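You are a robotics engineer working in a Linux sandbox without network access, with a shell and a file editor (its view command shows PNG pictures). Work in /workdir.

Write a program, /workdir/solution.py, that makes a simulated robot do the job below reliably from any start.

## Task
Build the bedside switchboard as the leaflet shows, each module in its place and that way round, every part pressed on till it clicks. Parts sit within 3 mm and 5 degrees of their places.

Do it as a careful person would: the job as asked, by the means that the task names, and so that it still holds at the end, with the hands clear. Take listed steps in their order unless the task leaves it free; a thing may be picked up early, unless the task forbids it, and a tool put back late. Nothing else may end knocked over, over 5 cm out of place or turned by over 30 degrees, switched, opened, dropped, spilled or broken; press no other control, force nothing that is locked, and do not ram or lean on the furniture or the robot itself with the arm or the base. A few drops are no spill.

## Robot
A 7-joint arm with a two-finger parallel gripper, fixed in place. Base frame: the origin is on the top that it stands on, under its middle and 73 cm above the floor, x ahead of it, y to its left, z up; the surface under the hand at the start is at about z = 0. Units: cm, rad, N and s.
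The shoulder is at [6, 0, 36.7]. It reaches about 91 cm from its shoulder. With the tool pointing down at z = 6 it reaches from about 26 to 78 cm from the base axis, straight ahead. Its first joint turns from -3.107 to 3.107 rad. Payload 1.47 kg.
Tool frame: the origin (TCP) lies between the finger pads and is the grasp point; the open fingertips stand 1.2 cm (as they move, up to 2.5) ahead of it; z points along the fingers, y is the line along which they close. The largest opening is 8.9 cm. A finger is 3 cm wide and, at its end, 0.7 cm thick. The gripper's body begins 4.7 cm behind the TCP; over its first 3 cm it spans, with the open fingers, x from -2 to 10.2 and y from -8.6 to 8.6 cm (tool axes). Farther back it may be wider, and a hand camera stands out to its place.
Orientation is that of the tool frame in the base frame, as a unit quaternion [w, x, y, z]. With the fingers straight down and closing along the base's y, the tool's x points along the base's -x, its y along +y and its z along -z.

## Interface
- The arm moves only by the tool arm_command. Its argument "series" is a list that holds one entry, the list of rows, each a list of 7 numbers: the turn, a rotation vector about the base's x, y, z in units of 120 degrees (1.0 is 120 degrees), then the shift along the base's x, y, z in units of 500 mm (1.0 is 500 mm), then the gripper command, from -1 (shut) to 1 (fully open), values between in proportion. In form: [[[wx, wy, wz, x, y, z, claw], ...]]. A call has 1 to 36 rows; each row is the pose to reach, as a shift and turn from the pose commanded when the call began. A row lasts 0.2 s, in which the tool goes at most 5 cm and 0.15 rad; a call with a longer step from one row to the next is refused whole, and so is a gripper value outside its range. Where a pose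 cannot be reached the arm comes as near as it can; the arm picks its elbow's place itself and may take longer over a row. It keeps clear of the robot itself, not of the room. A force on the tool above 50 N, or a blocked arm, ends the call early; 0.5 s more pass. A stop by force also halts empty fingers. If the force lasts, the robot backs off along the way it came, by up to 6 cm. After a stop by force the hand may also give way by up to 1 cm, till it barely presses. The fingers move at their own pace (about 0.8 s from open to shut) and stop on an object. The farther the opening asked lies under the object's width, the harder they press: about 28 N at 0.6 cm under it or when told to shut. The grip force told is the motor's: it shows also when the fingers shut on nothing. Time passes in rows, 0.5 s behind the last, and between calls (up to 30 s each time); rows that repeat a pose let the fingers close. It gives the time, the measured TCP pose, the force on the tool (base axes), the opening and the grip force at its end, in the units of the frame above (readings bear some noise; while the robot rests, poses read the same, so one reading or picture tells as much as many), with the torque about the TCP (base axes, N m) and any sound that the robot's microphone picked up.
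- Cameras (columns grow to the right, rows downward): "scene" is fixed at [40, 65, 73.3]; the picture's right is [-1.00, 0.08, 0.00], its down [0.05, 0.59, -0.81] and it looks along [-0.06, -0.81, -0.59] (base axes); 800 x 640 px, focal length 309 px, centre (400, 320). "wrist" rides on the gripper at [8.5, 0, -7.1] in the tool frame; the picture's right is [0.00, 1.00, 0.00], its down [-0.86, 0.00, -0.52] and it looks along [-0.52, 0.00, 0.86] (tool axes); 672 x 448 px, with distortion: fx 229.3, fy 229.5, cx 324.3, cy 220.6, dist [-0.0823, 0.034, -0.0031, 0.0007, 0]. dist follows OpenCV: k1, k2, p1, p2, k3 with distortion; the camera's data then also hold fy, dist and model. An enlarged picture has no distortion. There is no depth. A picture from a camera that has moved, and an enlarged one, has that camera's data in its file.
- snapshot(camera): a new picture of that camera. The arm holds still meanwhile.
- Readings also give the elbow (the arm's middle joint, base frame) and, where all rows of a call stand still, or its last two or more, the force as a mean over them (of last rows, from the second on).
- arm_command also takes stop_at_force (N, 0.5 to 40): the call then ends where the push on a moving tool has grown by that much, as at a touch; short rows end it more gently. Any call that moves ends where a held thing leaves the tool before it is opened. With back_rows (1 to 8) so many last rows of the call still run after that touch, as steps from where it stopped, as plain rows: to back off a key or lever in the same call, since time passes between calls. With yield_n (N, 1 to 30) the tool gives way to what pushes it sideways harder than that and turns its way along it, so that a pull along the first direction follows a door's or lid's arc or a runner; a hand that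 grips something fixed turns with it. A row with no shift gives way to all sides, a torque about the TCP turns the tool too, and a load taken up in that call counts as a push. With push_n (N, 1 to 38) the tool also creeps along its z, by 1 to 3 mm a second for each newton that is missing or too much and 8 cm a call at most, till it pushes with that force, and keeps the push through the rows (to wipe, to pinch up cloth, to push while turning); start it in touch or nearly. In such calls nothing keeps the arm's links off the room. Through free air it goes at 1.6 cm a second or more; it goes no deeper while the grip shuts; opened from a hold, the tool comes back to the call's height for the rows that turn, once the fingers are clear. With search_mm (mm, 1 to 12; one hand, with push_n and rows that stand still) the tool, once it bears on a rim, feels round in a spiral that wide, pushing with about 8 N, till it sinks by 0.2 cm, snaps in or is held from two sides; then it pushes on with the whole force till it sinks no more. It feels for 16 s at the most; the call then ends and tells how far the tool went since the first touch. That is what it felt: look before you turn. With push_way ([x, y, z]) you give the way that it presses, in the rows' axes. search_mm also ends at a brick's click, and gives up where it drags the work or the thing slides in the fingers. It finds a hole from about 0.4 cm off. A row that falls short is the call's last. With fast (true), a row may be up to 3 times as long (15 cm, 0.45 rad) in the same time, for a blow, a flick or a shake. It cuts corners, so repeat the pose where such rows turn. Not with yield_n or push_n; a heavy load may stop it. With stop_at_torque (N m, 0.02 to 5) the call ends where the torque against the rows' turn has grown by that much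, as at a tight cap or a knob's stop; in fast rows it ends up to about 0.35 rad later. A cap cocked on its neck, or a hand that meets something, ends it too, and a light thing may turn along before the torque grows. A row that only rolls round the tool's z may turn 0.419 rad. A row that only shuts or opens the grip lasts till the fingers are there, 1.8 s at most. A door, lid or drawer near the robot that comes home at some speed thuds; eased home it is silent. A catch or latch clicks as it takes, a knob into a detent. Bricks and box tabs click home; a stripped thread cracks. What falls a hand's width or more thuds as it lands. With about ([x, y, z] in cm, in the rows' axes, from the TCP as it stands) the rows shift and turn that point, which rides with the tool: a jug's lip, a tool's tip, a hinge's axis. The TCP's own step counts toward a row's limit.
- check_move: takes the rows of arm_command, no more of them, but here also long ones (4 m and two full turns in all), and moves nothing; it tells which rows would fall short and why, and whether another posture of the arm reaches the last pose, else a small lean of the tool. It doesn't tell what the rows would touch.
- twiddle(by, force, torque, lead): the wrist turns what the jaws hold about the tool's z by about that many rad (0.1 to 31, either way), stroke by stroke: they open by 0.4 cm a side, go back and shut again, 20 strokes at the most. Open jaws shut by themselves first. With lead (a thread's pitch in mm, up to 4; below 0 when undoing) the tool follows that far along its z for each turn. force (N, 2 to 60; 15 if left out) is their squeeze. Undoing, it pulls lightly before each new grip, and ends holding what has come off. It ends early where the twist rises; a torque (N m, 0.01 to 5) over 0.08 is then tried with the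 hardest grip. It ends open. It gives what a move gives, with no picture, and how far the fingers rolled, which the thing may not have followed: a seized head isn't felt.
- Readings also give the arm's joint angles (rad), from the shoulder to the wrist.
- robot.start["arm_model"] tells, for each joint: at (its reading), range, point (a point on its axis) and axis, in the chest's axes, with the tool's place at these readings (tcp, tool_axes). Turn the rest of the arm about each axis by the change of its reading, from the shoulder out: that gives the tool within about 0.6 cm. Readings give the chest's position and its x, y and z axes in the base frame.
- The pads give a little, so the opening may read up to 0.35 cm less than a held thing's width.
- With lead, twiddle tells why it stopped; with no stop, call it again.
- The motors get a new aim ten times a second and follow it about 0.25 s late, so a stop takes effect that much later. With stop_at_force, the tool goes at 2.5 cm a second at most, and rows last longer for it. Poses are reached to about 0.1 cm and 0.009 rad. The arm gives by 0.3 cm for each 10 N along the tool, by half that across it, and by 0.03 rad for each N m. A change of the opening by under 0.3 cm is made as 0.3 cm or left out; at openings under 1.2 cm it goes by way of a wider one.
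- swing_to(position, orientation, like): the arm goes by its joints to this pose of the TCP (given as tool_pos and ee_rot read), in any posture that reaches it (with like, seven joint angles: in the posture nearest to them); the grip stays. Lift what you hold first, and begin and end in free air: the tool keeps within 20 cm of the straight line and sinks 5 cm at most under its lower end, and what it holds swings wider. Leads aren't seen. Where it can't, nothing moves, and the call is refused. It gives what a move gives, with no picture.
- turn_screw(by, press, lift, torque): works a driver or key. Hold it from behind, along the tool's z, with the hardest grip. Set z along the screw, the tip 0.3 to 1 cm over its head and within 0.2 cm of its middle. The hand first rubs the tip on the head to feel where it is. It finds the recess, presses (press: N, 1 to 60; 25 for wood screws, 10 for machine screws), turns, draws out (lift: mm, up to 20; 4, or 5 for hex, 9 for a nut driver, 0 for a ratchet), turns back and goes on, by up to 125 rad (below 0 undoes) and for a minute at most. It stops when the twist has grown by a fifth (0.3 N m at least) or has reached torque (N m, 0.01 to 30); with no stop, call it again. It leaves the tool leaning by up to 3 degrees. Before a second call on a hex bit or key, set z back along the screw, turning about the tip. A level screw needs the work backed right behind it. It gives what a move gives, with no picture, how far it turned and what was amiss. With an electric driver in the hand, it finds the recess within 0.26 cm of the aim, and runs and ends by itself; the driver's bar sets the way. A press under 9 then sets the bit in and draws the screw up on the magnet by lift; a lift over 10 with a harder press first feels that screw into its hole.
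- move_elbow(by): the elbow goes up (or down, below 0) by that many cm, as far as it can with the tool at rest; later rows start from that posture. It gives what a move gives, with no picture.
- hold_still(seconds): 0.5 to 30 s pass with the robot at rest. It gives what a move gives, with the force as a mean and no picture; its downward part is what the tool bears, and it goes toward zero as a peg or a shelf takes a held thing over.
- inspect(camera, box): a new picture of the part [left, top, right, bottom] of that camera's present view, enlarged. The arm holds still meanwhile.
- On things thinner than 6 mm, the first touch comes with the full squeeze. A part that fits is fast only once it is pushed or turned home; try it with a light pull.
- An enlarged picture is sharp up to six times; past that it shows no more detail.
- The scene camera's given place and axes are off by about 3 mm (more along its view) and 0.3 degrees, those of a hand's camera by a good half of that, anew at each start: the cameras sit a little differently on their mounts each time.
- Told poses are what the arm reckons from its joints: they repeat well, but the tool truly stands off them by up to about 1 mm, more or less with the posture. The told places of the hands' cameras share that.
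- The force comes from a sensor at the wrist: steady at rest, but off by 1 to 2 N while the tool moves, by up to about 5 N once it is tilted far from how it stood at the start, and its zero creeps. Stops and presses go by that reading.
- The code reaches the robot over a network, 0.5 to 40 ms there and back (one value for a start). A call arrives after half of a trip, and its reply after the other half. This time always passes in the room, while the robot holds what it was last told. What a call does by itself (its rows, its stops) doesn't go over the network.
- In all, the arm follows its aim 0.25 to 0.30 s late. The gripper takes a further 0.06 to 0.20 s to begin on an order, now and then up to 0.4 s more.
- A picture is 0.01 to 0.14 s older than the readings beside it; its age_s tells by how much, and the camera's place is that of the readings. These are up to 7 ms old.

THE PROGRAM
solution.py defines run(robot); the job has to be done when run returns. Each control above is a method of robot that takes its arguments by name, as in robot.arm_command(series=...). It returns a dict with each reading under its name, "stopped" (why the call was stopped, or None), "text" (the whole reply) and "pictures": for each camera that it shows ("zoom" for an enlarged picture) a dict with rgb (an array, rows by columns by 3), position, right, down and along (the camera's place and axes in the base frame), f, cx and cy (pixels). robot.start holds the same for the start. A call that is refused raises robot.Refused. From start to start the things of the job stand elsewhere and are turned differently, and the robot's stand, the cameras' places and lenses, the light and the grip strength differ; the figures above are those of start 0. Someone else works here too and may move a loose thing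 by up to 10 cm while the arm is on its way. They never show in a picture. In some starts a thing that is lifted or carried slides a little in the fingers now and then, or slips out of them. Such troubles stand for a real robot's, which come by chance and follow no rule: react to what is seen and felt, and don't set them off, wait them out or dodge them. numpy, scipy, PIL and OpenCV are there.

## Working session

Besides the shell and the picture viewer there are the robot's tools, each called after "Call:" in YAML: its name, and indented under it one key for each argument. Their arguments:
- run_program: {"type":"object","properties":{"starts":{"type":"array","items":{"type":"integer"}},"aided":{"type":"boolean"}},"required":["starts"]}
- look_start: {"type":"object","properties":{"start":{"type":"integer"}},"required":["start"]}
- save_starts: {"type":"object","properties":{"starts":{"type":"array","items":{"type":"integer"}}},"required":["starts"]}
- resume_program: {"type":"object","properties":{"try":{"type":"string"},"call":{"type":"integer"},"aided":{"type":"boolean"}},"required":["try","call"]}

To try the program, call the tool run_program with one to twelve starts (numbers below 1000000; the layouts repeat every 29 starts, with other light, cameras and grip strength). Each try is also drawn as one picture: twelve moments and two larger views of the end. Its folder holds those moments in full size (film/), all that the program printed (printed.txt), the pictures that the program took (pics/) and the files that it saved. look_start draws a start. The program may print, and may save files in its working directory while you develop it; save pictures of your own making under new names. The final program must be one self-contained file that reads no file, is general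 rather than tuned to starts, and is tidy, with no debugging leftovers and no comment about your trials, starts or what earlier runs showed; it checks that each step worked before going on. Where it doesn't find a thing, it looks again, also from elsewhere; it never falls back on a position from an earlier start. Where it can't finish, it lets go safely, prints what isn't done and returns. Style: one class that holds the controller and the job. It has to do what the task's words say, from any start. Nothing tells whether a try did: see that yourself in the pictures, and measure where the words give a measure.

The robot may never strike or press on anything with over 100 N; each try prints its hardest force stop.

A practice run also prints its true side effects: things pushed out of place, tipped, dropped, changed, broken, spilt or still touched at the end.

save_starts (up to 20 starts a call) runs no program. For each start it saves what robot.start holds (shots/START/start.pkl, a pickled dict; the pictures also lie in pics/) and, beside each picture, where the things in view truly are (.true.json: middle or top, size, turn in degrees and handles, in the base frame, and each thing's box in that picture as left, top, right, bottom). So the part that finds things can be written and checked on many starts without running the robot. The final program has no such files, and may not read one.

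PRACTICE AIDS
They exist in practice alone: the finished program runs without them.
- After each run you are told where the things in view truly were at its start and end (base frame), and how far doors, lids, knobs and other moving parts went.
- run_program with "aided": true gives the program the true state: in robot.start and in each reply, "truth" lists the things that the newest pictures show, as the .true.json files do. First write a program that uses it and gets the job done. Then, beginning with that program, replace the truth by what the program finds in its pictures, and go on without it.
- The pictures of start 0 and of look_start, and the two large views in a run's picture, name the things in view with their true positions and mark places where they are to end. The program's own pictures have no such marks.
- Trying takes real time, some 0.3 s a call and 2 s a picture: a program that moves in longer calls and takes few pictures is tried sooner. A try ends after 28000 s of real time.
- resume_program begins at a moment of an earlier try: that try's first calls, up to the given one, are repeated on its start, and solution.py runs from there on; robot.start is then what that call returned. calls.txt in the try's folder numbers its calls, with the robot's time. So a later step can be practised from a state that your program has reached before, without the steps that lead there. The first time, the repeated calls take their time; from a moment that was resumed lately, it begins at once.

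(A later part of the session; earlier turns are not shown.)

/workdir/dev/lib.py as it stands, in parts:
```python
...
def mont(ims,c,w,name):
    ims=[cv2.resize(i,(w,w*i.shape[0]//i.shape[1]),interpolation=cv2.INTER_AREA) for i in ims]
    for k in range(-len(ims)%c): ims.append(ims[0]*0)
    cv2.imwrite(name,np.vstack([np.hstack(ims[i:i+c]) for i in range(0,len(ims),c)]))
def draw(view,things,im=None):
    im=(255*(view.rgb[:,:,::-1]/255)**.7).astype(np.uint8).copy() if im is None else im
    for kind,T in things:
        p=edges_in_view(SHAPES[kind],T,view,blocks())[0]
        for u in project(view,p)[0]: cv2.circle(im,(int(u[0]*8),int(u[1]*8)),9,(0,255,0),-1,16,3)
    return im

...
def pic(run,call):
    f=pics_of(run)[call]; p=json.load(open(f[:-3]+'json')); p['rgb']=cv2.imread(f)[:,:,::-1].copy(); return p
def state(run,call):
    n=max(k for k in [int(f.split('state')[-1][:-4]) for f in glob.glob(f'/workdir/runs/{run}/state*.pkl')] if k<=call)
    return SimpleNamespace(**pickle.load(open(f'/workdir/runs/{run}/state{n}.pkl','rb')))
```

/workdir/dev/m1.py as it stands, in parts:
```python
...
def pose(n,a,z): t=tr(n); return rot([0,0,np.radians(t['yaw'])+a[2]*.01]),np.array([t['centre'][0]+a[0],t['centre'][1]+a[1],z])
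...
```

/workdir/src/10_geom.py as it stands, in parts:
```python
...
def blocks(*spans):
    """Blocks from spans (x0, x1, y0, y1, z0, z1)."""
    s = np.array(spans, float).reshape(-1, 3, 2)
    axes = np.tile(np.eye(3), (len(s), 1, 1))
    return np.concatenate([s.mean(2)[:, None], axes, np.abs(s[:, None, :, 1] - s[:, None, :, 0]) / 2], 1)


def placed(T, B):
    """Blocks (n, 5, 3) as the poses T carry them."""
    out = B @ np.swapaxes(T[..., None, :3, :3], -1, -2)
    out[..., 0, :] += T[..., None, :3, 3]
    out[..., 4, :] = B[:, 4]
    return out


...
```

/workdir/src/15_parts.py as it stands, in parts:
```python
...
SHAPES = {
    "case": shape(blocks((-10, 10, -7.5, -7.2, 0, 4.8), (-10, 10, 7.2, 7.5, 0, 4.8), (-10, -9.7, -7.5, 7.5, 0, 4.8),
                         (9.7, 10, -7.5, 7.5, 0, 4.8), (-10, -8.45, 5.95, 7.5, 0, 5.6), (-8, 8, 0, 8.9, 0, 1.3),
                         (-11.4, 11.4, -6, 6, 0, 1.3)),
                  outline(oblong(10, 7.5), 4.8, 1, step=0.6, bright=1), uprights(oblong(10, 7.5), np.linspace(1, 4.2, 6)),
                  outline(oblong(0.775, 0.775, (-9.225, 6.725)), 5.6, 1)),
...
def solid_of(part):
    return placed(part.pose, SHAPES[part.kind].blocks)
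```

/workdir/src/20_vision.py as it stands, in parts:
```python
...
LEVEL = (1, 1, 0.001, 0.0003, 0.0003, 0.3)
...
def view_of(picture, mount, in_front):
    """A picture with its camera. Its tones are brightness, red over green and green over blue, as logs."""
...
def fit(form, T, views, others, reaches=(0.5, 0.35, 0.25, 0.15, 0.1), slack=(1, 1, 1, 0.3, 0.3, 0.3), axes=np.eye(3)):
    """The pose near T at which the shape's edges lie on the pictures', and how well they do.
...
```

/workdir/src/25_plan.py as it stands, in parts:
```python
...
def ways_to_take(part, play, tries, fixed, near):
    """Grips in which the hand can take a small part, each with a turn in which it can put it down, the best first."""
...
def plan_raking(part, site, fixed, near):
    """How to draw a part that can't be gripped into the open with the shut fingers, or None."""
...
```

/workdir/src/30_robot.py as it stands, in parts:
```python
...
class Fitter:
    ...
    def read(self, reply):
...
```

Call:
run_program:
  starts: [3,4,7,8]
  aided: true

```text
start 3: the program ran to its end; ended at 885 s after 561 calls; force stops 0; side effects: none; picture: runs/017_start3/film.png
truly, at the start (base frame, cm): grid frame middle [22.9, 33.7, 2.4], turned -170.0 degrees; indicator module middle [45.7, 47.8, 2.1], turned 86.0 degrees; white switch module middle [37.3, 49.2, 1.8], turned 66.0 degrees; white switch module middle [43.0, -10.5, 2.8], turned -62.0 degrees; white switch module middle [42.9, -20.6, 2.8], turned -37.0 degrees; white switch module middle [45.2, 12.8, 2.8], turned -56.0 degrees; dimmer module middle [46.5, 5.5, 3.9], turned -90.0 degrees; fan regulator module middle [33.3, 18.9, 2.8], turned 77.0 degrees; three-pin module middle [48.4, 0.5, 3.4], turned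 90.0 degrees; red switch module middle [43.2, -31.2, 2.8], turned -64.0 degrees; charger module middle [49.0, 35.1, 2.8], turned 93.0 degrees; blank module middle [40.6, 26.1, 2.8], turned 43.0 degrees; cover plate middle [30.5, -21.5, 2.5], turned -90.0 degrees; small knob middle [17.1, -1.7, 0.9], turned -88.0 degrees; small knob middle [19.9, 12.7, 2.5], turned 78.0 degrees; green cloth middle [59.4, 46.4, 1.9], its own corners [[61.7, 46.2, 0.1], [62.9, 38.2, 3.1], [53.4, 43.7, 0.2], [63.1, 56.3, 0.1]], 22% lying open
truly, at the end (base frame, cm): grid frame middle [33.0, 5.4, 6.6], turned -90.0 degrees; indicator module middle [36.5, 11.2, 6.9], turned -90.0 degrees; white switch module middle [36.5, 8.9, 6.9], turned -90.0 degrees; white switch module middle [36.5, 6.6, 6.9], turned -90.0 degrees; white switch module middle [29.5, 4.3, 6.9], turned 90.0 degrees; white switch module middle [36.5, 4.3, 6.9], turned -90.0 degrees; dimmer module middle [36.5, 2.0, 7.3], turned -90.0 degrees; fan regulator module middle [36.5, -0.3, 7.3], turned 90.0 degrees; three-pin module middle [29.5, 10.0, 6.8], turned -90.0 degrees; red switch module middle [29.5, 6.6, 6.9], turned 90.0 degrees; charger module middle [29.5, 2.0, 6.8], turned 90.0 degrees; blank module middle [29.5, -0.3, 6.8], turned 90.0 degrees; cover plate middle [33.0, 5.4, 7.5], turned -90.0 degrees; small knob middle [17.1, -1.7, 0.9], turned -88.0 degrees; small knob middle [36.5, 2.0, 9.2], turned -5.0 degrees; surface case middle [33.0, 5.4, 4.5], turned -90.0 degrees
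the knob is no longer where it was
the knob can't be reached
the knob can't be reached
the knob can't be reached
the knob can't be reached
the knob can't be reached
the knob can't be reached
the knob can't be reached
the knob can't be reached
the knob can't be reached
the knob can't be reached
not done: knob
sim 885 calls 560

start 4: the program ran to its end; ended at 936 s after 589 calls; force stops 0; side effects: none; picture: runs/017_start4/film.png
truly, at the start (base frame, cm): grid frame middle [52.0, 27.9, 2.4], turned -52.0 degrees; indicator module middle [73.0, 23.9, 1.9], turned 38.0 degrees; white switch module middle [67.6, 12.1, 2.8], turned 69.0 degrees; white switch module middle [37.0, -20.9, 2.8], turned 108.0 degrees; white switch module middle [7.6, -33.8, 1.8], turned -124.0 degrees; white switch module middle [51.6, -7.1, 3.5], turned -135.0 degrees; dimmer module middle [41.7, -15.6, 2.8], turned -155.0 degrees; fan regulator module middle [60.8, 3.6, 2.8], turned -46.0 degrees; three-pin module middle [32.2, -26.5, 3.4], turned -135.0 degrees; red switch module middle [19.8, -33.4, 2.8], turned 9.0 degrees; charger module middle [68.1, 5.3, 2.8], turned 49.0 degrees; blank module middle [49.6, 5.4, 2.8], turned -161.0 degrees; cover plate middle [17.0, -19.1, 2.5], turned -135.0 degrees; small knob middle [39.2, 17.0, 2.5], turned 64.0 degrees; small knob middle [29.1, 7.3, 2.5], turned 144.0 degrees; switchboard leaflet middle [59.8, -22.7, 13.3], turned -134.0 degrees
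truly, at the end (base frame, cm): grid frame middle [37.8, -1.8, 6.6], turned -135.0 degrees; indicator module middle [44.4, -0.2, 6.9], turned -135.0 degrees; white switch module middle [39.5, -5.1, 6.9], turned 45.0 degrees; white switch module middle [34.5, -0.1, 6.9], turned 45.0 degrees; white switch module middle [41.1, -3.5, 6.9], turned 45.0 degrees; white switch module middle [42.7, -1.8, 6.9], turned -135.0 degrees; dimmer module middle [37.9, -6.7, 7.3], turned 45.0 degrees; fan regulator module middle [36.2, -8.3, 7.3], turned -135.0 degrees; three-pin module middle [38.6, 4.0, 6.8], turned -135.0 degrees; red switch module middle [36.2, 1.5, 6.9], turned 45.0 degrees; charger module middle [32.9, -1.8, 6.8], turned 45.0 degrees; blank module middle [31.3, -3.4, 6.8], turned -135.0 degrees; cover plate middle [37.8, -1.8, 7.5], turned -135.0 degrees; small knob middle [36.2, -8.3, 9.2], turned 57.0 degrees; small knob middle [37.9, -6.7, 9.2], turned 68.0 degrees; surface case middle [37.8, -1.8, 4.5], turned -135.0 degrees
the indicator is no longer where it was
the indicator slipped out of the fingers
the switch slipped out of the fingers
the switch slipped out of the fingers
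the switchboard is built
sim 936 calls 586

start 7: the program ran to its end; ended at 977 s after 610 calls; force stops 0; side effects: none; picture: runs/017_start7/film.png
truly, at the start (base frame, cm): grid frame middle [26.1, 20.3, 2.4], turned 152.0 degrees; indicator module middle [43.2, 18.1, 2.8], turned -34.0 degrees; white switch module middle [49.8, 28.7, 2.0], turned 90.0 degrees; white switch module middle [46.6, -29.2, 2.8], turned -22.0 degrees; white switch module middle [39.0, -57.1, 2.1], turned -84.0 degrees; white switch module middle [48.5, 6.7, 2.8], turned 61.0 degrees; dimmer module middle [45.5, -20.5, 2.8], turned 52.0 degrees; fan regulator module middle [41.5, 1.5, 2.8], turned -7.0 degrees; three-pin module middle [46.5, -36.0, 3.4], turned -90.0 degrees; red switch module middle [49.0, -61.6, 1.1], turned 98.0 degrees; charger module middle [17.0, 4.1, 2.0], turned 173.0 degrees; blank module middle [45.7, -10.2, 2.8], turned 103.0 degrees; cover plate middle [30.5, -41.5, 2.5], turned -90.0 degrees; small knob middle [21.4, -6.4, 2.5], turned -167.0 degrees; small knob middle [19.9, -23.9, 2.5], turned -51.0 degrees; surface case middle [33.0, -14.5, 4.5], turned -90.0 degrees
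truly, at the end (base frame, cm): grid frame middle [33.0, -14.6, 6.6], turned -90.0 degrees; indicator module middle [36.5, -8.8, 6.9], turned -90.0 degrees; white switch module middle [36.5, -11.1, 6.9], turned -89.0 degrees; white switch module middle [36.5, -15.7, 6.9], turned 90.0 degrees; white switch module middle [29.5, -15.7, 6.9], turned -90.0 degrees; white switch module middle [36.5, -13.4, 6.9], turned 90.0 degrees; dimmer module middle [36.5, -18.0, 7.3], turned -90.0 degrees; fan regulator module middle [36.5, -20.3, 7.3], turned 90.0 degrees; three-pin module middle [29.5, -10.0, 6.8], turned -90.0 degrees; red switch module middle [29.5, -13.4, 6.9], turned 90.0 degrees; charger module middle [29.5, -18.0, 6.8], turned 91.0 degrees; blank module middle [29.5, -20.3, 6.8], turned 90.0 degrees; cover plate middle [33.0, -14.6, 7.5], turned -90.0 degrees; small knob middle [36.5, -20.3, 9.2], turned 75.0 degrees; small knob middle [36.5, -18.0, 9.2], turned -8.0 degrees; surface case middle [33.0, -14.6, 4.5], turned -90.0 degrees
the dimmer slipped out of the fingers
the fan slipped out of the fingers
the socket slipped out of the fingers
the red slipped out of the fingers
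the switchboard is built
sim 978 calls 606

start 8: the program ran to its end; ended at 748 s after 468 calls; force stops 0; side effects: none; picture: runs/017_start8/film.png
truly, at the start (base frame, cm): grid frame middle [18.4, 31.4, 2.4], turned 135.0 degrees; indicator module middle [22.8, 42.8, 2.8], turned 77.0 degrees; white switch module middle [27.0, 46.8, 1.9], turned 45.0 degrees; white switch module middle [58.7, 7.1, 3.5], turned -45.0 degrees; white switch module middle [80.5, -15.6, 1.1], turned -63.0 degrees; white switch module middle [44.8, 19.6, 2.8], turned -107.0 degrees; dimmer module middle [37.2, 28.7, 2.8], turned 70.0 degrees; fan regulator module middle [53.1, 10.8, 2.8], turned -87.0 degrees; three-pin module middle [62.6, -1.3, 3.4], turned -134.0 degrees; red switch module middle [72.2, -11.3, 2.8], turned 101.0 degrees; charger module middle [33.2, 32.5, 3.4], turned -45.0 degrees; blank module middle [41.7, 24.0, 3.4], turned -45.0 degrees; cover plate middle [58.0, -14.8, 2.5], turned -45.0 degrees; small knob middle [24.9, 7.1, 2.5], turned -37.0 degrees; small knob middle [33.4, -4.4, 2.5], turned 99.0 degrees; surface case middle [40.7, 6.0, 4.5], turned -45.0 degrees
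truly, at the end (base frame, cm): indicator module middle [39.1, 12.6, 6.9], turned 135.0 degrees; white switch module middle [44.0, 7.7, 6.9], turned -45.0 degrees; white switch module middle [40.7, 11.0, 6.9], turned -45.0 degrees; white switch module middle [42.4, 9.3, 6.9], turned 135.0 degrees; white switch module middle [39.1, 2.7, 6.9], turned 135.0 degrees; dimmer module middle [45.6, 6.1, 7.3], turned 135.0 degrees; fan regulator module middle [47.3, 4.5, 7.3], turned -45.0 degrees; three-pin module middle [35.0, 6.8, 6.8], turned -45.0 degrees; red switch module middle [37.4, 4.4, 6.9], turned 135.0 degrees; charger module middle [40.7, 1.1, 6.8], turned -45.0 degrees; blank module middle [42.3, -0.5, 6.8], turned -45.0 degrees; cover plate middle [40.7, 6.0, 7.5], turned -45.0 degrees; small knob middle [47.3, 4.5, 9.2], turned -161.0 degrees; small knob middle [45.6, 6.1, 9.2], turned 164.0 degrees; surface case middle [40.7, 6.0, 4.5], turned -45.0 degrees; electrics board middle [42.1, 7.4, 1.5], turned -45.0 degrees
the switchboard is built
sim 748 calls 467
```

```bash
cd /workdir; grep -n -E "^==|!!|missing|on work|REFUSED|STOP" runs/017_start3/log.txt | cut -c1-170 | head -120
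```

```text
59:   missing []
60:== step 0 grid call 41 cpu 51
71:!!  the knob is no longer where it was
72:== step 0 grid call 49 cpu 55
82:   missing []
101:74 128.0 press_home<do_step {'stop_at_force': 5} [ 0.06 -0.08  9.87] w 0.0 F [ 0.4 -0.1  1.2]   STOP stopped in row 7: the force on the tool changed by as much as was
104:== step 1 indicator call 76 cpu 59
120:90 155.4 put<rearrange<<genexpr> {'stop_at_force': 3} [-33.25   2.4    5.03] w 4.52 F [ 0.7 -0.7  1.3]   STOP stopped in row 12: the force on the tool changed by as m
133:101 172.5 set_in<do_step {'stop_at_force': 4} [-5.11  3.48 11.36] w 4.48 F [-0.3 -0.2  1.1]   STOP stopped in row 11: the force on the tool changed by as much as was 
134:102 175.2 push<set_in<do_step {'push_n': 8, 'search_mm': 4} [-5.11  3.53 10.63] w 4.48 F [0.2 0.1 1. ]   STOP stopped in row 3: it sank and bears again, or is held fr
139:== step 2 switch call 106 cpu 60
154:118 198.8 set_in<do_step {'stop_at_force': 4} [-2.79  3.53 11.51] w 4.48 F [ 0.2 -0.1  1.5]   STOP stopped in row 11: the force on the tool changed by as much as was 
155:119 201.6 push<set_in<do_step {'push_n': 8, 'search_mm': 4} [-2.74  3.47 10.72] w 4.48 F [0.9 0.3 1.2]   STOP stopped in row 3: it sank and bears again, or is held fr
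160:== step 3 switch call 123 cpu 60
174:135 226.7 put<rearrange<<genexpr> {'stop_at_force': 3} [-35.1    0.14   4.71] w 4.48 F [0.4 0.1 0.5]   STOP stopped in row 11: the force on the tool changed by as muc
187:147 246.5 put<rearrange<<genexpr> {'stop_at_force': 3} [-33.98   4.16   5.16] w 4.48 F [0.9 0.1 0.9]   STOP stopped in row 11: the force on the tool changed by as muc
201:159 263.2 set_in<do_step {'stop_at_force': 4} [-0.52  3.42 11.92] w 4.48 F [ 0.8 -0.7 -0.6]   STOP stopped in row 8: the force on the tool changed by as much as was a
202:160 266.2 push<set_in<do_step {'push_n': 8, 'search_mm': 4} [-0.5   3.48 10.57] w 4.48 F [ 0.8 -0.3  0.8]   STOP stopped in row 3: it sank and bears again, or is held
207:== step 4 switch call 164 cpu 62
222:177 290.4 put<rearrange<<genexpr> {'stop_at_force': 3} [-33.96   1.92   4.98] w 4.0 F [0.1 0.3 0.5]   STOP stopped in row 11: the force on the tool changed by as much
235:189 310.6 put<rearrange<<genexpr> {'stop_at_force': 3} [-34.06   4.08   5.16] w 4.48 F [ 0.4 -0.3  1.2]   STOP stopped in row 12: the force on the tool changed by as 
249:201 328.6 set_in<do_step {'stop_at_force': 4} [ 1.73  3.51 11.45] w 4.48 F [-0.1  0.2  1.2]   STOP stopped in row 11: the force on the tool changed by as much as was 
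250:202 331.4 push<set_in<do_step {'push_n': 8, 'search_mm': 4} [ 1.75  3.51 10.67] w 4.48 F [0.2 0.2 1.1]   STOP stopped in row 3: it sank and bears again, or is held fr
255:== step 5 dimmer call 206 cpu 63
271:219 353.5 set_in<do_step {'stop_at_force': 4} [ 4.11  3.48 11.32] w 4.48 F [ 0.7  0.3 -2.6]   STOP stopped in row 11: the force on the tool changed by as much as was 
272:220 361.3 push<set_in<do_step {'push_n': 8, 'search_mm': 4} [ 4.26  3.51 10.63] w 4.48 F [0.1 0.7 1.3]   STOP stopped in row 3: it sank and bears again, or is held fr
277:== step 6 fan call 224 cpu 63
291:236 383.1 put<rearrange<<genexpr> {'stop_at_force': 3} [-35.71  -3.84   5.03] w 4.0 F [ 0.1 -0.3  0.9]   STOP stopped in row 11: the force on the tool changed by as m
303:247 402.5 put<rearrange<<genexpr> {'stop_at_force': 3} [-37.8   -5.08   4.83] w 4.48 F [ 0.2 -1.2  0.9]   STOP stopped in row 11: the force on the tool changed by as 
318:260 422.0 set_in<do_step {'stop_at_force': 4} [ 6.47  3.43 12.03] w 4.48 F [ 0.1  0.1 -0.2]   STOP stopped in row 8: the force on the tool changed by as much as was a
319:261 425.1 push<set_in<do_step {'push_n': 8, 'search_mm': 4} [ 6.47  3.49 10.67] w 4.48 F [0.8 0.  0.8]   STOP stopped in row 3: it sank and bears again, or is held fr
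324:== step 7 socket call 265 cpu 65
340:278 449.0 set_in<do_step {'stop_at_force': 4} [-4.52 -3.54 11.98] w 4.48 F [-0.2 -0.3  0. ]   STOP stopped in row 8: the force on the tool changed by as much as was a
341:279 455.6 push<set_in<do_step {'push_n': 8, 'search_mm': 4} [-4.46 -3.45 10.13] w 4.48 F [-0.7  0.3  1.3]   STOP stopped in row 3: it sank and bears again, or is held
346:== step 8 red call 283 cpu 65
359:   swing_to travel<put<rearrange REFUSED it found no way there; nothing moved
363:297 483.6 put<rearrange<<genexpr> {'stop_at_force': 3} [-35.84   0.9    5.18] w 4.48 F [ 0.1 -0.9  0.8]   STOP stopped in row 12: the force on the tool changed by as 
377:309 500.6 set_in<do_step {'stop_at_force': 4} [-0.52 -3.54 11.98] w 4.48 F [-0.3 -0.5  0.2]   STOP stopped in row 8: the force on the tool changed by as much as was a
378:310 504.7 push<set_in<do_step {'push_n': 8, 'search_mm': 4} [-0.49 -3.61 10.62] w 4.48 F [ 0.4 -0.1  0.7]   STOP stopped in row 3: it sank and bears again, or is held
383:== step 9 switch call 314 cpu 67
399:328 533.2 put<rearrange<<genexpr> {'stop_at_force': 3} [-35.84   1.01   5.22] w 4.48 F [-0.1 -0.9  0.9]   STOP stopped in row 12: the force on the tool changed by as 
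413:340 549.2 set_in<do_step {'stop_at_force': 4} [ 1.73 -3.55 12.03] w 4.48 F [-0.9 -0.2  0.7]   STOP stopped in row 8: the force on the tool changed by as much as was a
414:341 553.0 push<set_in<do_step {'push_n': 8, 'search_mm': 4} [ 1.81 -3.55 10.66] w 4.48 F [0.5 0.1 0.7]   STOP stopped in row 3: it sank and bears again, or is held fr
419:== step 10 charger call 345 cpu 68
433:357 580.2 put<rearrange<<genexpr> {'stop_at_force': 3} [-35.66   0.95   4.91] w 4.48 F [-0.2 -1.   1.1]   STOP stopped in row 11: the force on the tool changed by as 
447:369 597.3 set_in<do_step {'stop_at_force': 4} [ 4.12 -3.58 12.05] w 4.48 F [0.3 0.1 0. ]   STOP stopped in row 8: the force on the tool changed by as much as was aske
448:370 600.1 push<set_in<do_step {'push_n': 8, 'search_mm': 4} [ 4.17 -3.52 11.27] w 4.48 F [ 0.6 -0.3  0.6]   STOP stopped in row 3: it sank and bears again, or is held
453:== step 11 blank call 374 cpu 69
469:388 627.9 put<rearrange<<genexpr> {'stop_at_force': 3} [-31.67   5.97   6.24] w 4.48 F [ 0.2 -1.5  0.8]   STOP stopped in row 12: the force on the tool changed by as 
483:400 645.2 set_in<do_step {'stop_at_force': 4} [ 6.21 -3.49 12.06] w 4.48 F [-0.1 -0.2  0.5]   STOP stopped in row 7: the force on the tool changed by as much as was a
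484:401 649.9 push<set_in<do_step {'push_n': 8, 'search_mm': 4} [ 6.35 -3.62 10.64] w 4.48 F [0.9 0.3 0.4]   STOP stopped in row 3: it sank and bears again, or is held fr
489:== step 12 cover call 405 cpu 70
507:420 675.4 set_in<do_step {'stop_at_force': 4} [ 0.1  -0.13 11.27] w 2.36 F [ 0.1 -0.1  1. ]   STOP stopped in row 9: the force on the tool changed by as much as was a
516:== step 13 knob call 428 cpu 71
533:443 711.9 put<rearrange<<genexpr> {'stop_at_force': 3} [-27.97   5.97   4.87] w 1.84 F [ 0.1 -0.3  0.6]   STOP stopped in row 11: the force on the tool changed by as 
547:455 727.7 set_in<do_step {'stop_at_force': 4} [ 3.53  3.44 12.02] w 1.88 F [-0.6  0.4  0. ]   STOP stopped in row 9: the force on the tool changed by as much as was a
552:== step 14 knob call 459 cpu 73
557:!!  the knob can't be reached
558:== step 14 knob call 462 cpu 76
561:   on work []
572:   missing []
573:!!  the knob can't be reached
574:== step 14 knob call 473 cpu 81
577:   on work []
588:   missing []
589:!!  the knob can't be reached
590:== step 14 knob call 484 cpu 85
593:   on work []
604:   missing []
605:!!  the knob can't be reached
606:== step 14 knob call 495 cpu 90
609:   on work []
619:   missing []
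620:!!  the knob can't be reached
621:== step 14 knob call 505 cpu 94
624:   on work []
634:   missing []
635:!!  the knob can't be reached
636:== step 14 knob call 515 cpu 98
639:   on work []
650:   missing []
651:!!  the knob can't be reached
652:== step 14 knob call 526 cpu 102
655:   on work []
666:   missing []
667:!!  the knob can't be reached
668:== step 14 knob call 537 cpu 107
671:   on work []
682:   missing []
683:!!  the knob can't be reached
684:== step 14 knob call 548 cpu 111
687:   on work []
698:   missing []
699:!!  the knob can't be reached
```

View /workdir/runs/017_start3/film.png

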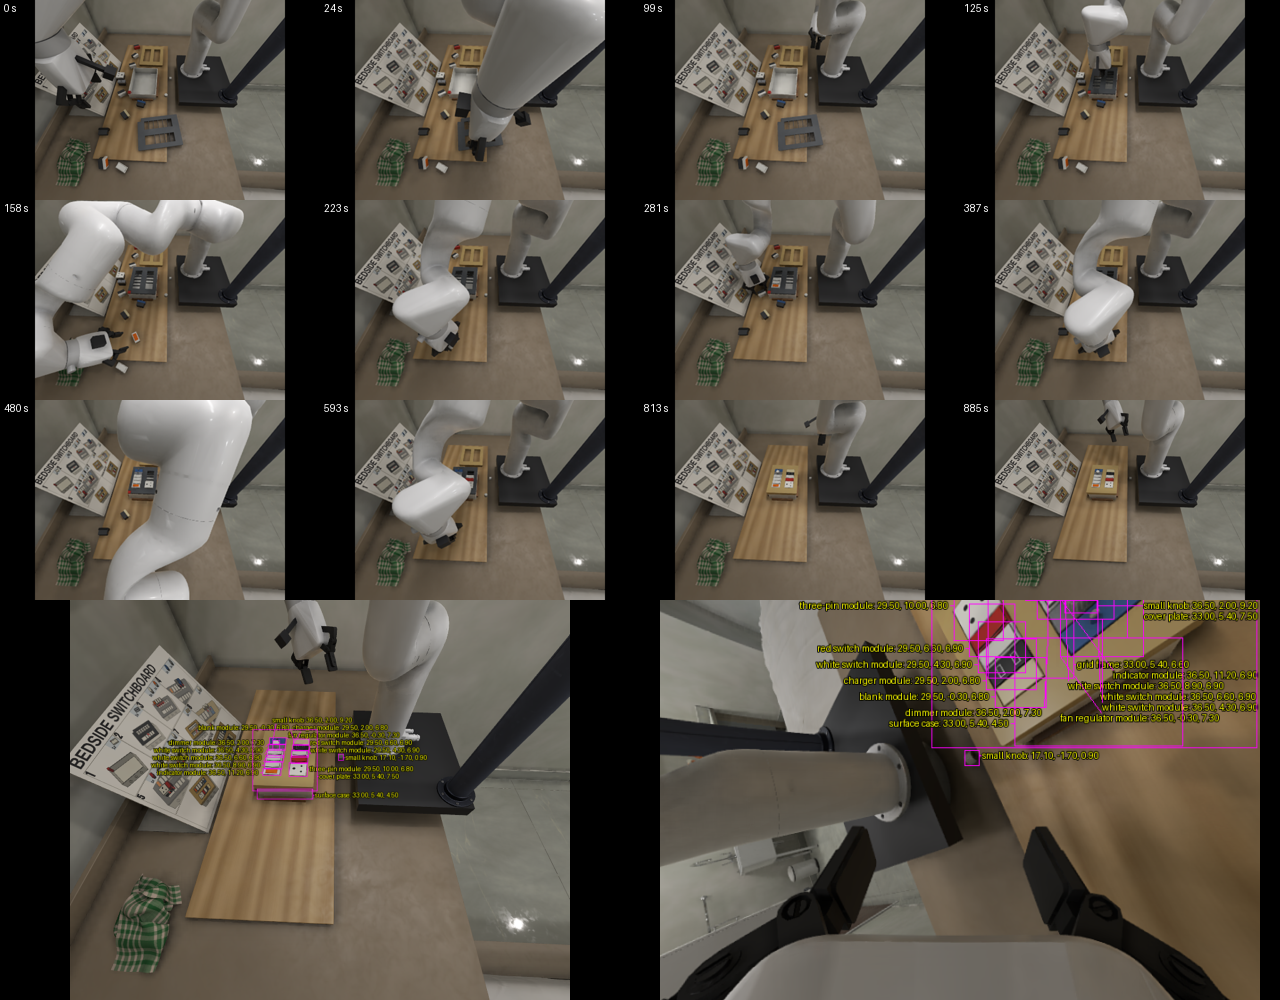

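```bash
cd /workdir; sed -n '44,103p' runs/017_start3/log.txt | cut -c1-190; sed -n '552,574p' runs/017_start3/log.txt | cut -c1-170
```

```text
   stock grid [-28.21 -10.11   2.33] up 1.00 m 0.88
   stock cover [27.01 -2.52  2.44] up 1.00 m 0.96
   stock charger [-29.56  16.04   2.77] up 0.04 m 0.87
   stock switch [16.12 10.05  2.77] up 0.04 m 0.85
   stock blank [-20.56   7.56   2.77] up 0.04 m 0.85
   stock dimmer [ 0.02 13.48  3.35] up 1.00 m 0.83
   stock switch [-7.21 12.24  2.77] up 0.04 m 0.83
   stock switch [-43.69   4.36   1.65] up 1.00 m 0.83
   stock fan [-13.87   0.44   2.77] up 0.04 m 0.82
   stock red [36.84 10.25  2.77] up 0.04 m 0.81
   stock switch [26.17  9.97  2.77] up 0.04 m 0.80
   stock indicator [-42.31  12.77   2.1 ] up 0.12 m 0.76
   stock knob [ -7.21 -13.11   2.45] up 1.00 m 0.78
   stock knob [  7.23 -15.85   0.9 ] up 0.00 m 0.77
   stock socket [ 5.02 15.38  3.35] up 1.00 m 0.81
   missing []
== step 0 grid call 41 cpu 51
42 72.0 travel<view_from_above<check_work  [ 0.01 -0.02 20.98] w 8.88 F [ 0.  -0.2  0.7]   
43 photo view_from_above<check_work [210, 49, 438, 270]
44 76.3 travel<view_from_above<check_work  [ 0.05  0.   21.02] w 8.88 F [ 0.  -0.1  0.1]   
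45 photo view_from_above<check_work [210, 49, 438, 270]
   seat [-0.03 -0.02 -0.  ] -0.0019 err [0.72 0.02 0.01] tilt 0/0 yaw -90/-90.0
46 81.4 grip<pick<rearrange  [ 0.05  0.01 21.02] w 3.24 F [ 0.  -0.2  0.2]   
47 83.8 travel<pick<rearrange  [ 6.05 -8.67 16.2 ] w 3.24 F [ 0.5 -0.2  0.1]   
48 85.0 travel<pick<rearrange  [  7.2  -12.84   7.61] w 3.24 F [ 0.7 -0.5  0.5]   
49 photo pick<rearrange [275, 155, 371, 257]
   confirm knob [  7.23 -15.85   0.9 ] up 0.00 m 0.41 moved [0. 0. 0.] False err [ 0.11 -0.    0.  ] tilt 90/90 yaw 2/-88.0
!!  the knob is no longer where it was
== step 0 grid call 49 cpu 55
50 90.9 travel<look<views_of  [ 11.12 -10.68  20.35] w 3.24 F [0.4 0.2 0.2]   
51 photo views_of<search [184, 0, 494, 317]
52 93.0 travel<look<views_of  [ -1.99 -11.19  18.56] w 3.24 F [ 0.7 -1.1  0.5]   
53 photo views_of<search [213, 0, 501, 274]
54 98.6 travel<look<views_of  [ 19.18 -17.85  17.  ] w 3.24 F [-0.1  1.5  0.6]   
55 photo views_of<search [123, 2, 426, 321]
56 100.8 travel<look<views_of  [10.13 -1.06 14.89] w 3.24 F [0.9 0.5 0.8]   
57 photo views_of<search [118, 18, 415, 325]
   stock knob [  7.25 -15.85   0.9 ] up -0.00 m 0.80
   missing []
58 102.5 grip<pick<do_step  [10.15 -1.1  14.89] w 6.24 F [0.6 0.2 0.7]   
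59 103.9 travel<pick<do_step  [-8.8   3.39 16.09] w 6.24 F [ 0.5 -0.3  0.5]   
60 105.5 travel<pick<do_step  [-25.05  -9.58   9.43] w 6.24 F [ 0.3 -0.2  0. ]   
61 photo pick<do_step [95, 127, 552, 346]
   confirm grid [-28.21 -10.12   2.33] up 1.00 m 0.93 moved [-0.01 -0.    0.  ] True err [ 0.02  0.04 -0.07] tilt 0/0 yaw -170/-170.0
62 108.2 pick<do_step {'stop_at_force': 6} [-25.01  -9.53   4.43] w 6.24 F [ 0.2 -0.2  0.1]   
63 109.8 pick<do_step  [-25.01  -9.52   4.45] w 4.84 F [0.2 0.1 1.7]   
64 111.2 withdraw<pick<do_step  [-24.97  -9.57   8.93] w 4.84 F [ 0.2 -0.3 -0.9]   
65 112.8 travel<hover<set_in  [-20.41  -3.27  21.24] w 4.84 F [ 0.2 -0.2 -0.9]   
66 115.5 travel<hover<set_in  [ 0.03  3.2  13.71] w 4.84 F [ 0.2 -0.2 -0.9]   
67 photo check_hold<set_in [42, 168, 607, 378]
   hold grid [ 0.04 -0.06 -0.  ] [ 0. -0. -0.] err [ 0.05  0.02 -0.1 ] tilt 0/0 yaw -90/-90.0
68 118.9 set_in<do_step {'stop_at_force': 4} [0.01 3.2  8.8 ] w 4.84 F [-0.1 -0.5  1.3]   
69 119.7 do_step  [0.01 3.19 8.8 ] w 4.84 F [ 0.  -0.1  0.9]   
70 120.7 let_go<do_step  [0.   3.19 8.79] w 5.68 F [ 0.1 -0.3  0.5]   
71 121.6 do_step  [-0.01  3.24 11.76] w 5.68 F [ 0.4 -0.3  0.3]   
72 123.0 grip<press_home<do_step  [ 0.    3.2  11.74] w 0.0 F [ 0.2 -0.3  0.2]   
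73 125.5 travel<hover<press_home  [ 0.   -0.03 12.8 ] w 0.0 F [ 0.3 -0.2  0.4]   
74 128.0 press_home<do_step {'stop_at_force': 5} [ 0.06 -0.08  9.87] w 0.0 F [ 0.4 -0.1  1.2]   STOP stopped in row 7: the force on the tool changed by as much as was asked; the commanded po
75 130.2 push<press_home<do_step {'push_n': 36, 'yield_n': 2} [ 0.07 -0.1   9.76] w 0.0 F [-4.1 -0.2 38.5]  HEARD snap 
76 131.1 press_home<do_step  [ 0.22 -0.88 12.35] w 0.0 F [-0.1 -0.2  0.3]   
== step 14 knob call 459 cpu 73
460 734.1 grip<view_from_above<check_work  [ 3.48  2.98 13.96] w 8.88 F [-0.3 -0.3  0.1]   
461 735.3 travel<view_from_above<check_work  [ 0.04  0.03 20.99] w 8.88 F [ 0.  -0.3  0.2]   
462 photo view_from_above<check_work [208, 48, 437, 269]
   seat [0. 0. 0.] 0.0 err [0.69 0.05 0.01] tilt 0/0 yaw -90/-90.0
!!  the knob can't be reached
== step 14 knob call 462 cpu 76
463 740.0 travel<view_from_above<search_work  [ 0.    0.01 20.98] w 8.88 F [-0.1 -0.4  0.2]   
464 photo view_from_above<search_work [209, 48, 438, 269]
   on work []
465 742.4 travel<look<views_of  [ 12.88 -10.68  19.84] w 8.88 F [-0.2  0.2  0.4]   
466 photo views_of<search [177, 9, 487, 324]
467 744.2 travel<look<views_of  [ 5.06 -3.15 16.95] w 8.88 F [ 0.3 -0.2  0.5] dq 0.11  
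468 photo views_of<search [239, 7, 546, 324]
469 745.5 travel<look<views_of  [ 0.35 -8.84 18.86] w 8.88 F [-0.1 -0.9  0.1]   
470 photo views_of<search [216, 0, 523, 291]
471 747.5 travel<look<views_of  [15.56 -9.78 23.88] w 8.88 F [0.  0.4 0.3]   
472 749.4 travel<look<views_of  [ 19.36 -22.38  17.59] w 8.88 F [-0.4  1.   0.3]   
473 photo views_of<search [238, 0, 522, 272]
   stock knob [  7.25 -15.92   0.9 ] up -0.00 m 0.79
   missing []
!!  the knob can't be reached
== step 14 knob call 473 cpu 81
```

```bash
cd /workdir/dev; rm -f /tmp/*.jpg; cat > /tmp/a.py <<'EOF'
from lib import *
run='017_start3'
S=state(run,41); p=pic(run,49); v=view_of(p,S.mount,blocks()); v.rgb=p['rgb']
k=[x for x in S.loose if x.kind=='knob' and x.pose[2,2]<.5][0]
T,m=fit(SHAPES['knob'],k.pose,[v],blocks(),slack=LEVEL); print(m,(T-k.pose)[:3,3])
mont([(255*(v.rgb[:,:,::-1]/255)**.6).astype(np.uint8),draw(v,[('knob',T)])],2,500,'/tmp/a.jpg')
for c in (41,49,459):
    S=state(run,c); k=[x for x in S.loose if x.kind=='knob' and x.pose[2,2]<.5][0]
    print(c,k.pose[:3,3],k.pose[:3,2])
EOF
python3 -c "exec(open('/tmp/a.py').read())" 2>&1 | tail; grep -n "search\|make_room" ../runs/017_start3/calls.txt | head -3
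```

```text
Traceback (most recent call last):
  File "<string>", line 1, in <module>
    exec(open('/tmp/a.py').read())
    ~~~~^^^^^^^^^^^^^^^^^^^^^^^^^^
  File "<string>", line 8, in <module>
IndexError: list index out of range
0.21759396441575554 [-0.09  0.02  0.  ]
41 [17.96 -1.68  0.9 ] [-1.   -0.03  0.  ]
```

View /tmp/a.jpg

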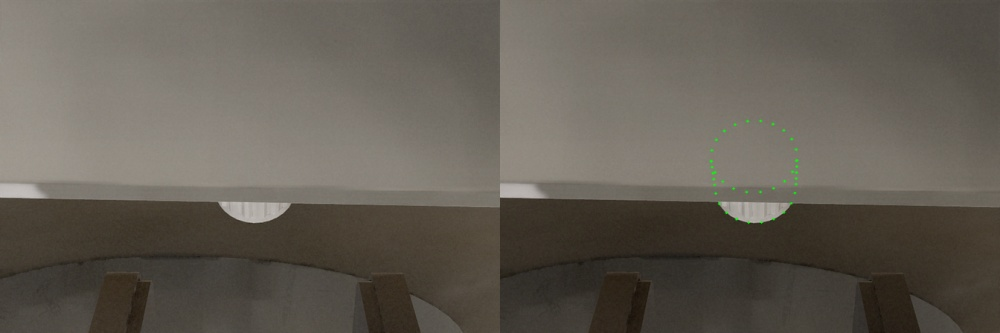

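```bash
cd /workdir/dev; cat > /tmp/a.py <<'EOF'
from lib import *
run='017_start3'
S=state(run,41); S2=state(run,76); S3=state(run,459)
def obst(S,but): return np.concatenate([S.room]+[solid_of(p) for p in S.loose+S.built if p is not but])
later=np.concatenate([S.room, placed(S.site, blocks((-10.5, 10.5, -8, 8, 0, 8.7)))])
k0=[x for x in S.loose if x.kind=='knob' and x.pose[2,2]<.5][0]
for name,Z_ in (('41',S),('76',S2),('459',S3)):
    k=[x for x in Z_.loose if x.kind=='knob' and x.pose[2,2]<.5][0]
    print(name,k.pose[:3,3],k.pose[:3,2],k.moves)
    print(' later',len(ways_to_take(k,0.8,5,later,S.joints)))
    for play,tries in ((1.4,2),(.8,5),(.8,30)):
        w=ways_to_take(k,play,tries,obst(S,k0),S.joints); print('  case only',play,tries,len(w),[(x.cost.round(1),(x.pose@x.grip)[:3,2],(x.pose@x.grip)[:3,0],x.start) for x in w[:2]])
    p=plan_raking(k,S.site,obst(Z_,k),S.joints); print(' rake',p)
EOF
python3 -c "exec(open('/tmp/a.py').read())" 2>&1 | tail -30
```

```text
41 [17.96 -1.68  0.9 ] [-1.   -0.03  0.  ] 0
 later 0
  case only 1.4 2 9 [(np.float64(5.9), array([-0.5 , -0.02, -0.87]), array([ 0.87,  0.03, -0.5 ]), array([-0.08,  0.07,  0.02,  2.92, -0.08,  0.67, -0.02])), (np.float64(6.5), array([-0.5 , -0.02, -0.87]), array([ 0.87,  0.03, -0.5 ]), array([-0.08,  0.07,  0.02,  2.92, -0.08,  0.67, -0.02]))]
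  case only 0.8 5 9 [(np.float64(6.6), array([-0.5 , -0.02, -0.87]), array([ 0.87,  0.03, -0.5 ]), array([-0.08,  0.07,  0.02,  2.92, -0.08,  0.67, -0.02])), (np.float64(7.2), array([-0.5 , -0.02, -0.87]), array([ 0.87,  0.03, -0.5 ]), array([-0.08,  0.07,  0.02,  2.92, -0.08,  0.67, -0.02]))]
  case only 0.8 30 9 [(np.float64(6.6), array([-0.5 , -0.02, -0.87]), array([ 0.87,  0.03, -0.5 ]), array([-0.08,  0.07,  0.02,  2.92, -0.08,  0.67, -0.02])), (np.float64(7.2), array([-0.5 , -0.02, -0.87]), array([ 0.87,  0.03, -0.5 ]), array([-0.08,  0.07,  0.02,  2.92, -0.08,  0.67, -0.02]))]
 rake namespace(begin=array([[ 0.9 ,  0.35, -0.27, 17.88],
       [ 0.09, -0.74, -0.66,  1.42],
       [-0.44,  0.57, -0.7 ,  4.02],
       [ 0.  ,  0.  ,  0.  ,  1.  ]]), start=array([ 0.73,  0.27,  0.02,  2.77, -0.4 ,  0.89,  0.87]), way=array([ 0., -7.,  0.]))
76 [17.96 -1.68  0.9 ] [-1.   -0.06 -0.  ] 0
 later 0
  case only 1.4 2 9 [(np.float64(6.0), array([-0.5 , -0.03, -0.87]), array([ 0.86,  0.05, -0.5 ]), array([-0.07,  0.07,  0.02,  2.92, -0.09,  0.67, -0.02])), (np.float64(6.6), array([-0.5 , -0.03, -0.87]), array([ 0.86,  0.05, -0.5 ]), array([-0.07,  0.07,  0.02,  2.92, -0.09,  0.67, -0.02]))]
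  case only 0.8 5 12 [(np.float64(6.6), array([-0.5 , -0.03, -0.87]), array([ 0.86,  0.05, -0.5 ]), array([-0.07,  0.07,  0.02,  2.92, -0.09,  0.67, -0.02])), (np.float64(7.2), array([-0.5 , -0.03, -0.87]), array([ 0.86,  0.05, -0.5 ]), array([-0.07,  0.07,  0.02,  2.92, -0.09,  0.67, -0.02]))]
  case only 0.8 30 12 [(np.float64(6.6), array([-0.5 , -0.03, -0.87]), array([ 0.86,  0.05, -0.5 ]), array([-0.07,  0.07,  0.02,  2.92, -0.09,  0.67, -0.02])), (np.float64(7.2), array([-0.5 , -0.03, -0.87]), array([ 0.86,  0.05, -0.5 ]), array([-0.07,  0.07,  0.02,  2.92, -0.09,  0.67, -0.02]))]
 rake namespace(begin=array([[-0.91,  0.09, -0.4 , 18.19],
       [-0.09,  0.91,  0.4 ,  0.3 ],
       [ 0.4 ,  0.4 , -0.83,  4.05],
       [ 0.  ,  0.  ,  0.  ,  1.  ]]), start=array([-0.35,  0.08, -0.03,  2.9 ,  0.34,  0.75,  2.44]), way=array([ 0., -7.,  0.]))
459 [17.96 -1.68  0.9 ] [-1.   -0.06 -0.  ] 0
 later 0
  case only 1.4 2 9 [(np.float64(6.0), array([-0.5 , -0.03, -0.87]), array([ 0.86,  0.05, -0.5 ]), array([-0.07,  0.07,  0.02,  2.92, -0.09,  0.67, -0.02])), (np.float64(6.6), array([-0.5 , -0.03, -0.87]), array([ 0.86,  0.05, -0.5 ]), array([-0.07,  0.07,  0.02,  2.92, -0.09,  0.67, -0.02]))]
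  case only 0.8 5 12 [(np.float64(6.6), array([-0.5 , -0.03, -0.87]), array([ 0.86,  0.05, -0.5 ]), array([-0.07,  0.07,  0.02,  2.92, -0.09,  0.67, -0.02])), (np.float64(7.2), array([-0.5 , -0.03, -0.87]), array([ 0.86,  0.05, -0.5 ]), array([-0.07,  0.07,  0.02,  2.92, -0.09,  0.67, -0.02]))]
  case only 0.8 30 12 [(np.float64(6.6), array([-0.5 , -0.03, -0.87]), array([ 0.86,  0.05, -0.5 ]), array([-0.07,  0.07,  0.02,  2.92, -0.09,  0.67, -0.02])), (np.float64(7.2), array([-0.5 , -0.03, -0.87]), array([ 0.86,  0.05, -0.5 ]), array([-0.07,  0.07,  0.02,  2.92, -0.09,  0.67, -0.02]))]
 rake None
```

```bash
cd /workdir; for n in 4 7 8; do echo "--- $n"; grep -E "^!!|missing \['|on work|REFUSED|^   confirm.*False" runs/017_start$n/log.txt | cut -c1-150; grep -E "^   hold" runs/017_start$n/log.txt | cut -c1-110; done
```

```text
--- 4
   confirm indicator [-43.03   6.7    1.9 ] up 0.09 m 0.10 moved [0. 0. 0.] False err [-5.92  1.36  0.81] tilt 85/87 yaw 29/-70.0
!!  the indicator is no longer where it was
   on work []
!!  the indicator slipped out of the fingers
   on work []
   swing_to travel<put<rearrange REFUSED it found no way there; nothing moved
!!  the switch slipped out of the fingers
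   on work ['switch [-0.01  2.73  8.36] up 0.06 m 0.67']
!!  the switch slipped out of the fingers
   on work []
   swing_to travel<hover<set_in REFUSED it found no way there; nothing moved
   swing_to travel<hover<set_in REFUSED it found no way there; nothing moved
   hold grid [ 0.02 -0.04 -0.03] [ 0. -0. -0.] err [-0.02 -0.05 -0.12] tilt 0/0 yaw -135/-135.0
   hold indicator [-0.15  0.11  0.2 ] [ 0. -0.  0.] err [ 0.08  0.24 -0.25] tilt 0/0 yaw -135/-135.0
   hold switch [-0.09  0.    0.14] [ 0.  0. -0.] err [ 0.06  0.17 -0.23] tilt 0/1 yaw -135/-135.0
   hold switch [-0.16  0.09  0.12] [0. 0. 0.] err [ 0.03  0.17 -0.17] tilt 0/0 yaw -135/44.0
   hold switch [0.04 0.11 0.15] [ 0. -0. -0.] err [ 0.12  0.03 -0.18] tilt 0/1 yaw -135/45.0
   hold dimmer [0.02 0.13 0.1 ] [ 0.  0. -0.] err [ 0.08  0.02 -0.04] tilt 0/0 yaw -135/45.0
   hold fan [-0.02  0.11  0.4 ] [ 0. -0. -0.] err [ 0.03 -0.   -0.13] tilt 0/1 yaw -135/-135.0
   hold socket [-0.05  0.11  0.06] [ 0.   -0.01  0.  ] err [ 0.14  0.05 -0.02] tilt 1/0 yaw -135/-135.0
   hold red [-0.03  0.05  0.14] [0.   0.01 0.  ] err [ 0.05  0.16 -0.14] tilt 0/0 yaw -135/45.0
   hold switch [-0.14  0.08  0.15] [0. 0. 0.] err [ 0.03  0.15 -0.16] tilt 0/0 yaw -135/45.0
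   hold charger [-0.13  0.11  0.13] [ 0. -0.  0.] err [ 0.05  0.13 -0.09] tilt 0/0 yaw -135/45.0
   hold blank [0.01 0.1  0.11] [ 0. -0. -0.] err [ 0.04 -0.06 -0.12] tilt 0/0 yaw -135/-135.0
   hold cover [ 0.04 -0.   -0.02] [ 0.   -0.01  0.  ] err [-0.1   0.15  0.02] tilt 0/7 yaw -135/-136.0
   hold knob [0.   0.09 0.01] [ 0.  0. -0.] err [ 0.12  0.03 -0.05] tilt 0/1 yaw -135/68.0
   hold knob [-0.    0.08 -0.02] [ 0.  0. -0.] err [ 0.14  0.11 -0.05] tilt 0/3 yaw -135/54.0
--- 7
!!  the dimmer slipped out of the fingers
   on work []
   swing_to travel<put<rearrange REFUSED it found no way there; nothing moved
!!  the fan slipped out of the fingers
   on work []
!!  the socket slipped out of the fingers
   on work []
!!  the red slipped out of the fingers
   on work []
   swing_to travel<put<rearrange REFUSED it found no way there; nothing moved
   swing_to travel<put<rearrange REFUSED it found no way there; nothing moved
   swing_to travel<put<rearrange REFUSED it found no way there; nothing moved
   hold grid [ 0.07  0.08 -0.03] [ 0.   -0.03 -0.  ] err [-0.15  0.03  0.23] tilt 2/4 yaw -90/-90.0
   hold indicator [-0.06  0.04  0.11] [ 0. -0.  0.] err [-0.03 -0.09 -0.1 ] tilt 0/0 yaw -90/-90.0
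   hold switch [0.02 0.12 0.11] [ 0.    0.01 -0.  ] err [ 0.03 -0.01 -0.13] tilt 0/0 yaw -90/-90.0
   hold switch [0.02 0.05 0.06] [ 0.  0. -0.] err [-0.02 -0.02 -0.05] tilt 0/0 yaw -90/90.0
   hold switch [-0.02  0.11 -0.01] [0. 0. 0.] err [ 0.06 -0.03 -0.05] tilt 0/0 yaw -90/90.0
   hold dimmer [-0.03  0.09 -0.  ] [ 0.    0.01 -0.  ] err [-0.02 -0.   -0.02] tilt 1/0 yaw -89/-89.0
   hold fan [-0.03  0.06  0.07] [ 0.    0.01 -0.  ] err [-0.02 -0.   -0.04] tilt 1/0 yaw -90/90.0
   hold socket [-0.02  0.    0.05] [ 0.   -0.01 -0.  ] err [-0.01 -0.01  0.02] tilt 1/0 yaw -90/-89.0
   hold red [ 0.   -0.07  0.12] [-0.    0.01 -0.  ] err [-0.09  0.06 -0.13] tilt 0/0 yaw -90/91.0
   hold switch [-0.08  0.07  0.04] [ 0.  0. -0.] err [-0.02 -0.02 -0.07] tilt 0/0 yaw -90/-89.0
   hold charger [-0.09  0.    0.06] [ 0.    0.01 -0.  ] err [-0.03  0.06 -0.01] tilt 1/0 yaw -90/90.0
   hold blank [-0.06  0.03  0.02] [ 0.    0.01 -0.  ] err [-0.1   0.04 -0.01] tilt 0/0 yaw -89/91.0
   hold cover [-0.05  0.09 -0.03] [ 0. -0. -0.] err [ 0.01  0.03 -0.05] tilt 0/0 yaw -90/-90.0
   hold knob [ 0.3  -0.01 -0.31] [ 0.    0.09 -0.  ] err [-0.06 -0.32  0.29] tilt 6/1 yaw -90/-5.0
   hold knob [ 0.03  0.07 -0.22] [ 0.   -0.07 -0.  ] err [0.04 0.18 0.16] tilt 4/1 yaw -90/77.0
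--- 8
   swing_to travel<put<rearrange REFUSED it found no way there; nothing moved
   hold grid [-0.05  0.07 -0.05] [-0. -0.  0.] err [ 0.08  0.04 -0.08] tilt 0/0 yaw -45/-45.0
   hold indicator [-0.06  0.04  0.16] [0. 0. 0.] err [ 0.15 -0.02 -0.19] tilt 0/0 yaw -45/135.0
   hold switch [-0.09  0.05  0.12] [ 0. -0.  0.] err [ 0.1   0.   -0.13] tilt 0/0 yaw -45/-45.0
   hold switch [-0.12 -0.07  0.05] [-0.  0. -0.] err [ 0.01 -0.02 -0.06] tilt 0/0 yaw -45/135.0
   hold switch [-0.02  0.1   0.08] [0.   0.01 0.  ] err [ 0.1  -0.03 -0.15] tilt 0/0 yaw -45/-45.0
   hold dimmer [-0.   -0.01  0.06] [ 0.    0.01 -0.  ] err [ 0.09  0.01 -0.06] tilt 1/0 yaw -45/134.0
   hold fan [-0.05  0.08  0.09] [0.   0.01 0.  ] err [ 0.12  0.01 -0.1 ] tilt 1/0 yaw -45/-45.0
   hold socket [-0.09  0.03  0.04] [ 0.   -0.01  0.  ] err [ 0.07  0.02 -0.02] tilt 0/0 yaw -45/-45.0
   hold red [-0.04 -0.08  0.08] [-0.    0.01 -0.  ] err [ 0.07  0.05 -0.11] tilt 0/0 yaw -45/135.0
   hold switch [-0.07  0.01  0.1 ] [-0.  0. -0.] err [ 0.03  0.03 -0.12] tilt 0/0 yaw -45/135.0
   hold charger [-0.03 -0.03  0.12] [ 0.  0. -0.] err [ 0.06 -0.02 -0.09] tilt 0/0 yaw -45/-45.0
   hold blank [-0.03 -0.03  0.06] [-0.  0.  0.] err [ 0.1   0.02 -0.03] tilt 0/0 yaw -45/-45.0
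   hold cover [-0.07 -0.01 -0.04] [ 0. -0.  0.] err [ 0.13  0.03 -0.1 ] tilt 0/0 yaw -45/-45.0
   hold knob [-0.    0.03 -0.01] [ 0.  0. -0.] err [ 0.04 -0.05 -0.09] tilt 0/0 yaw -45/165.0
   hold knob [-0.   -0.1  -0.01] [-0.  0.  0.] err [ 0.07 -0.09 -0.02] tilt 0/0 yaw -45/-164.0
```

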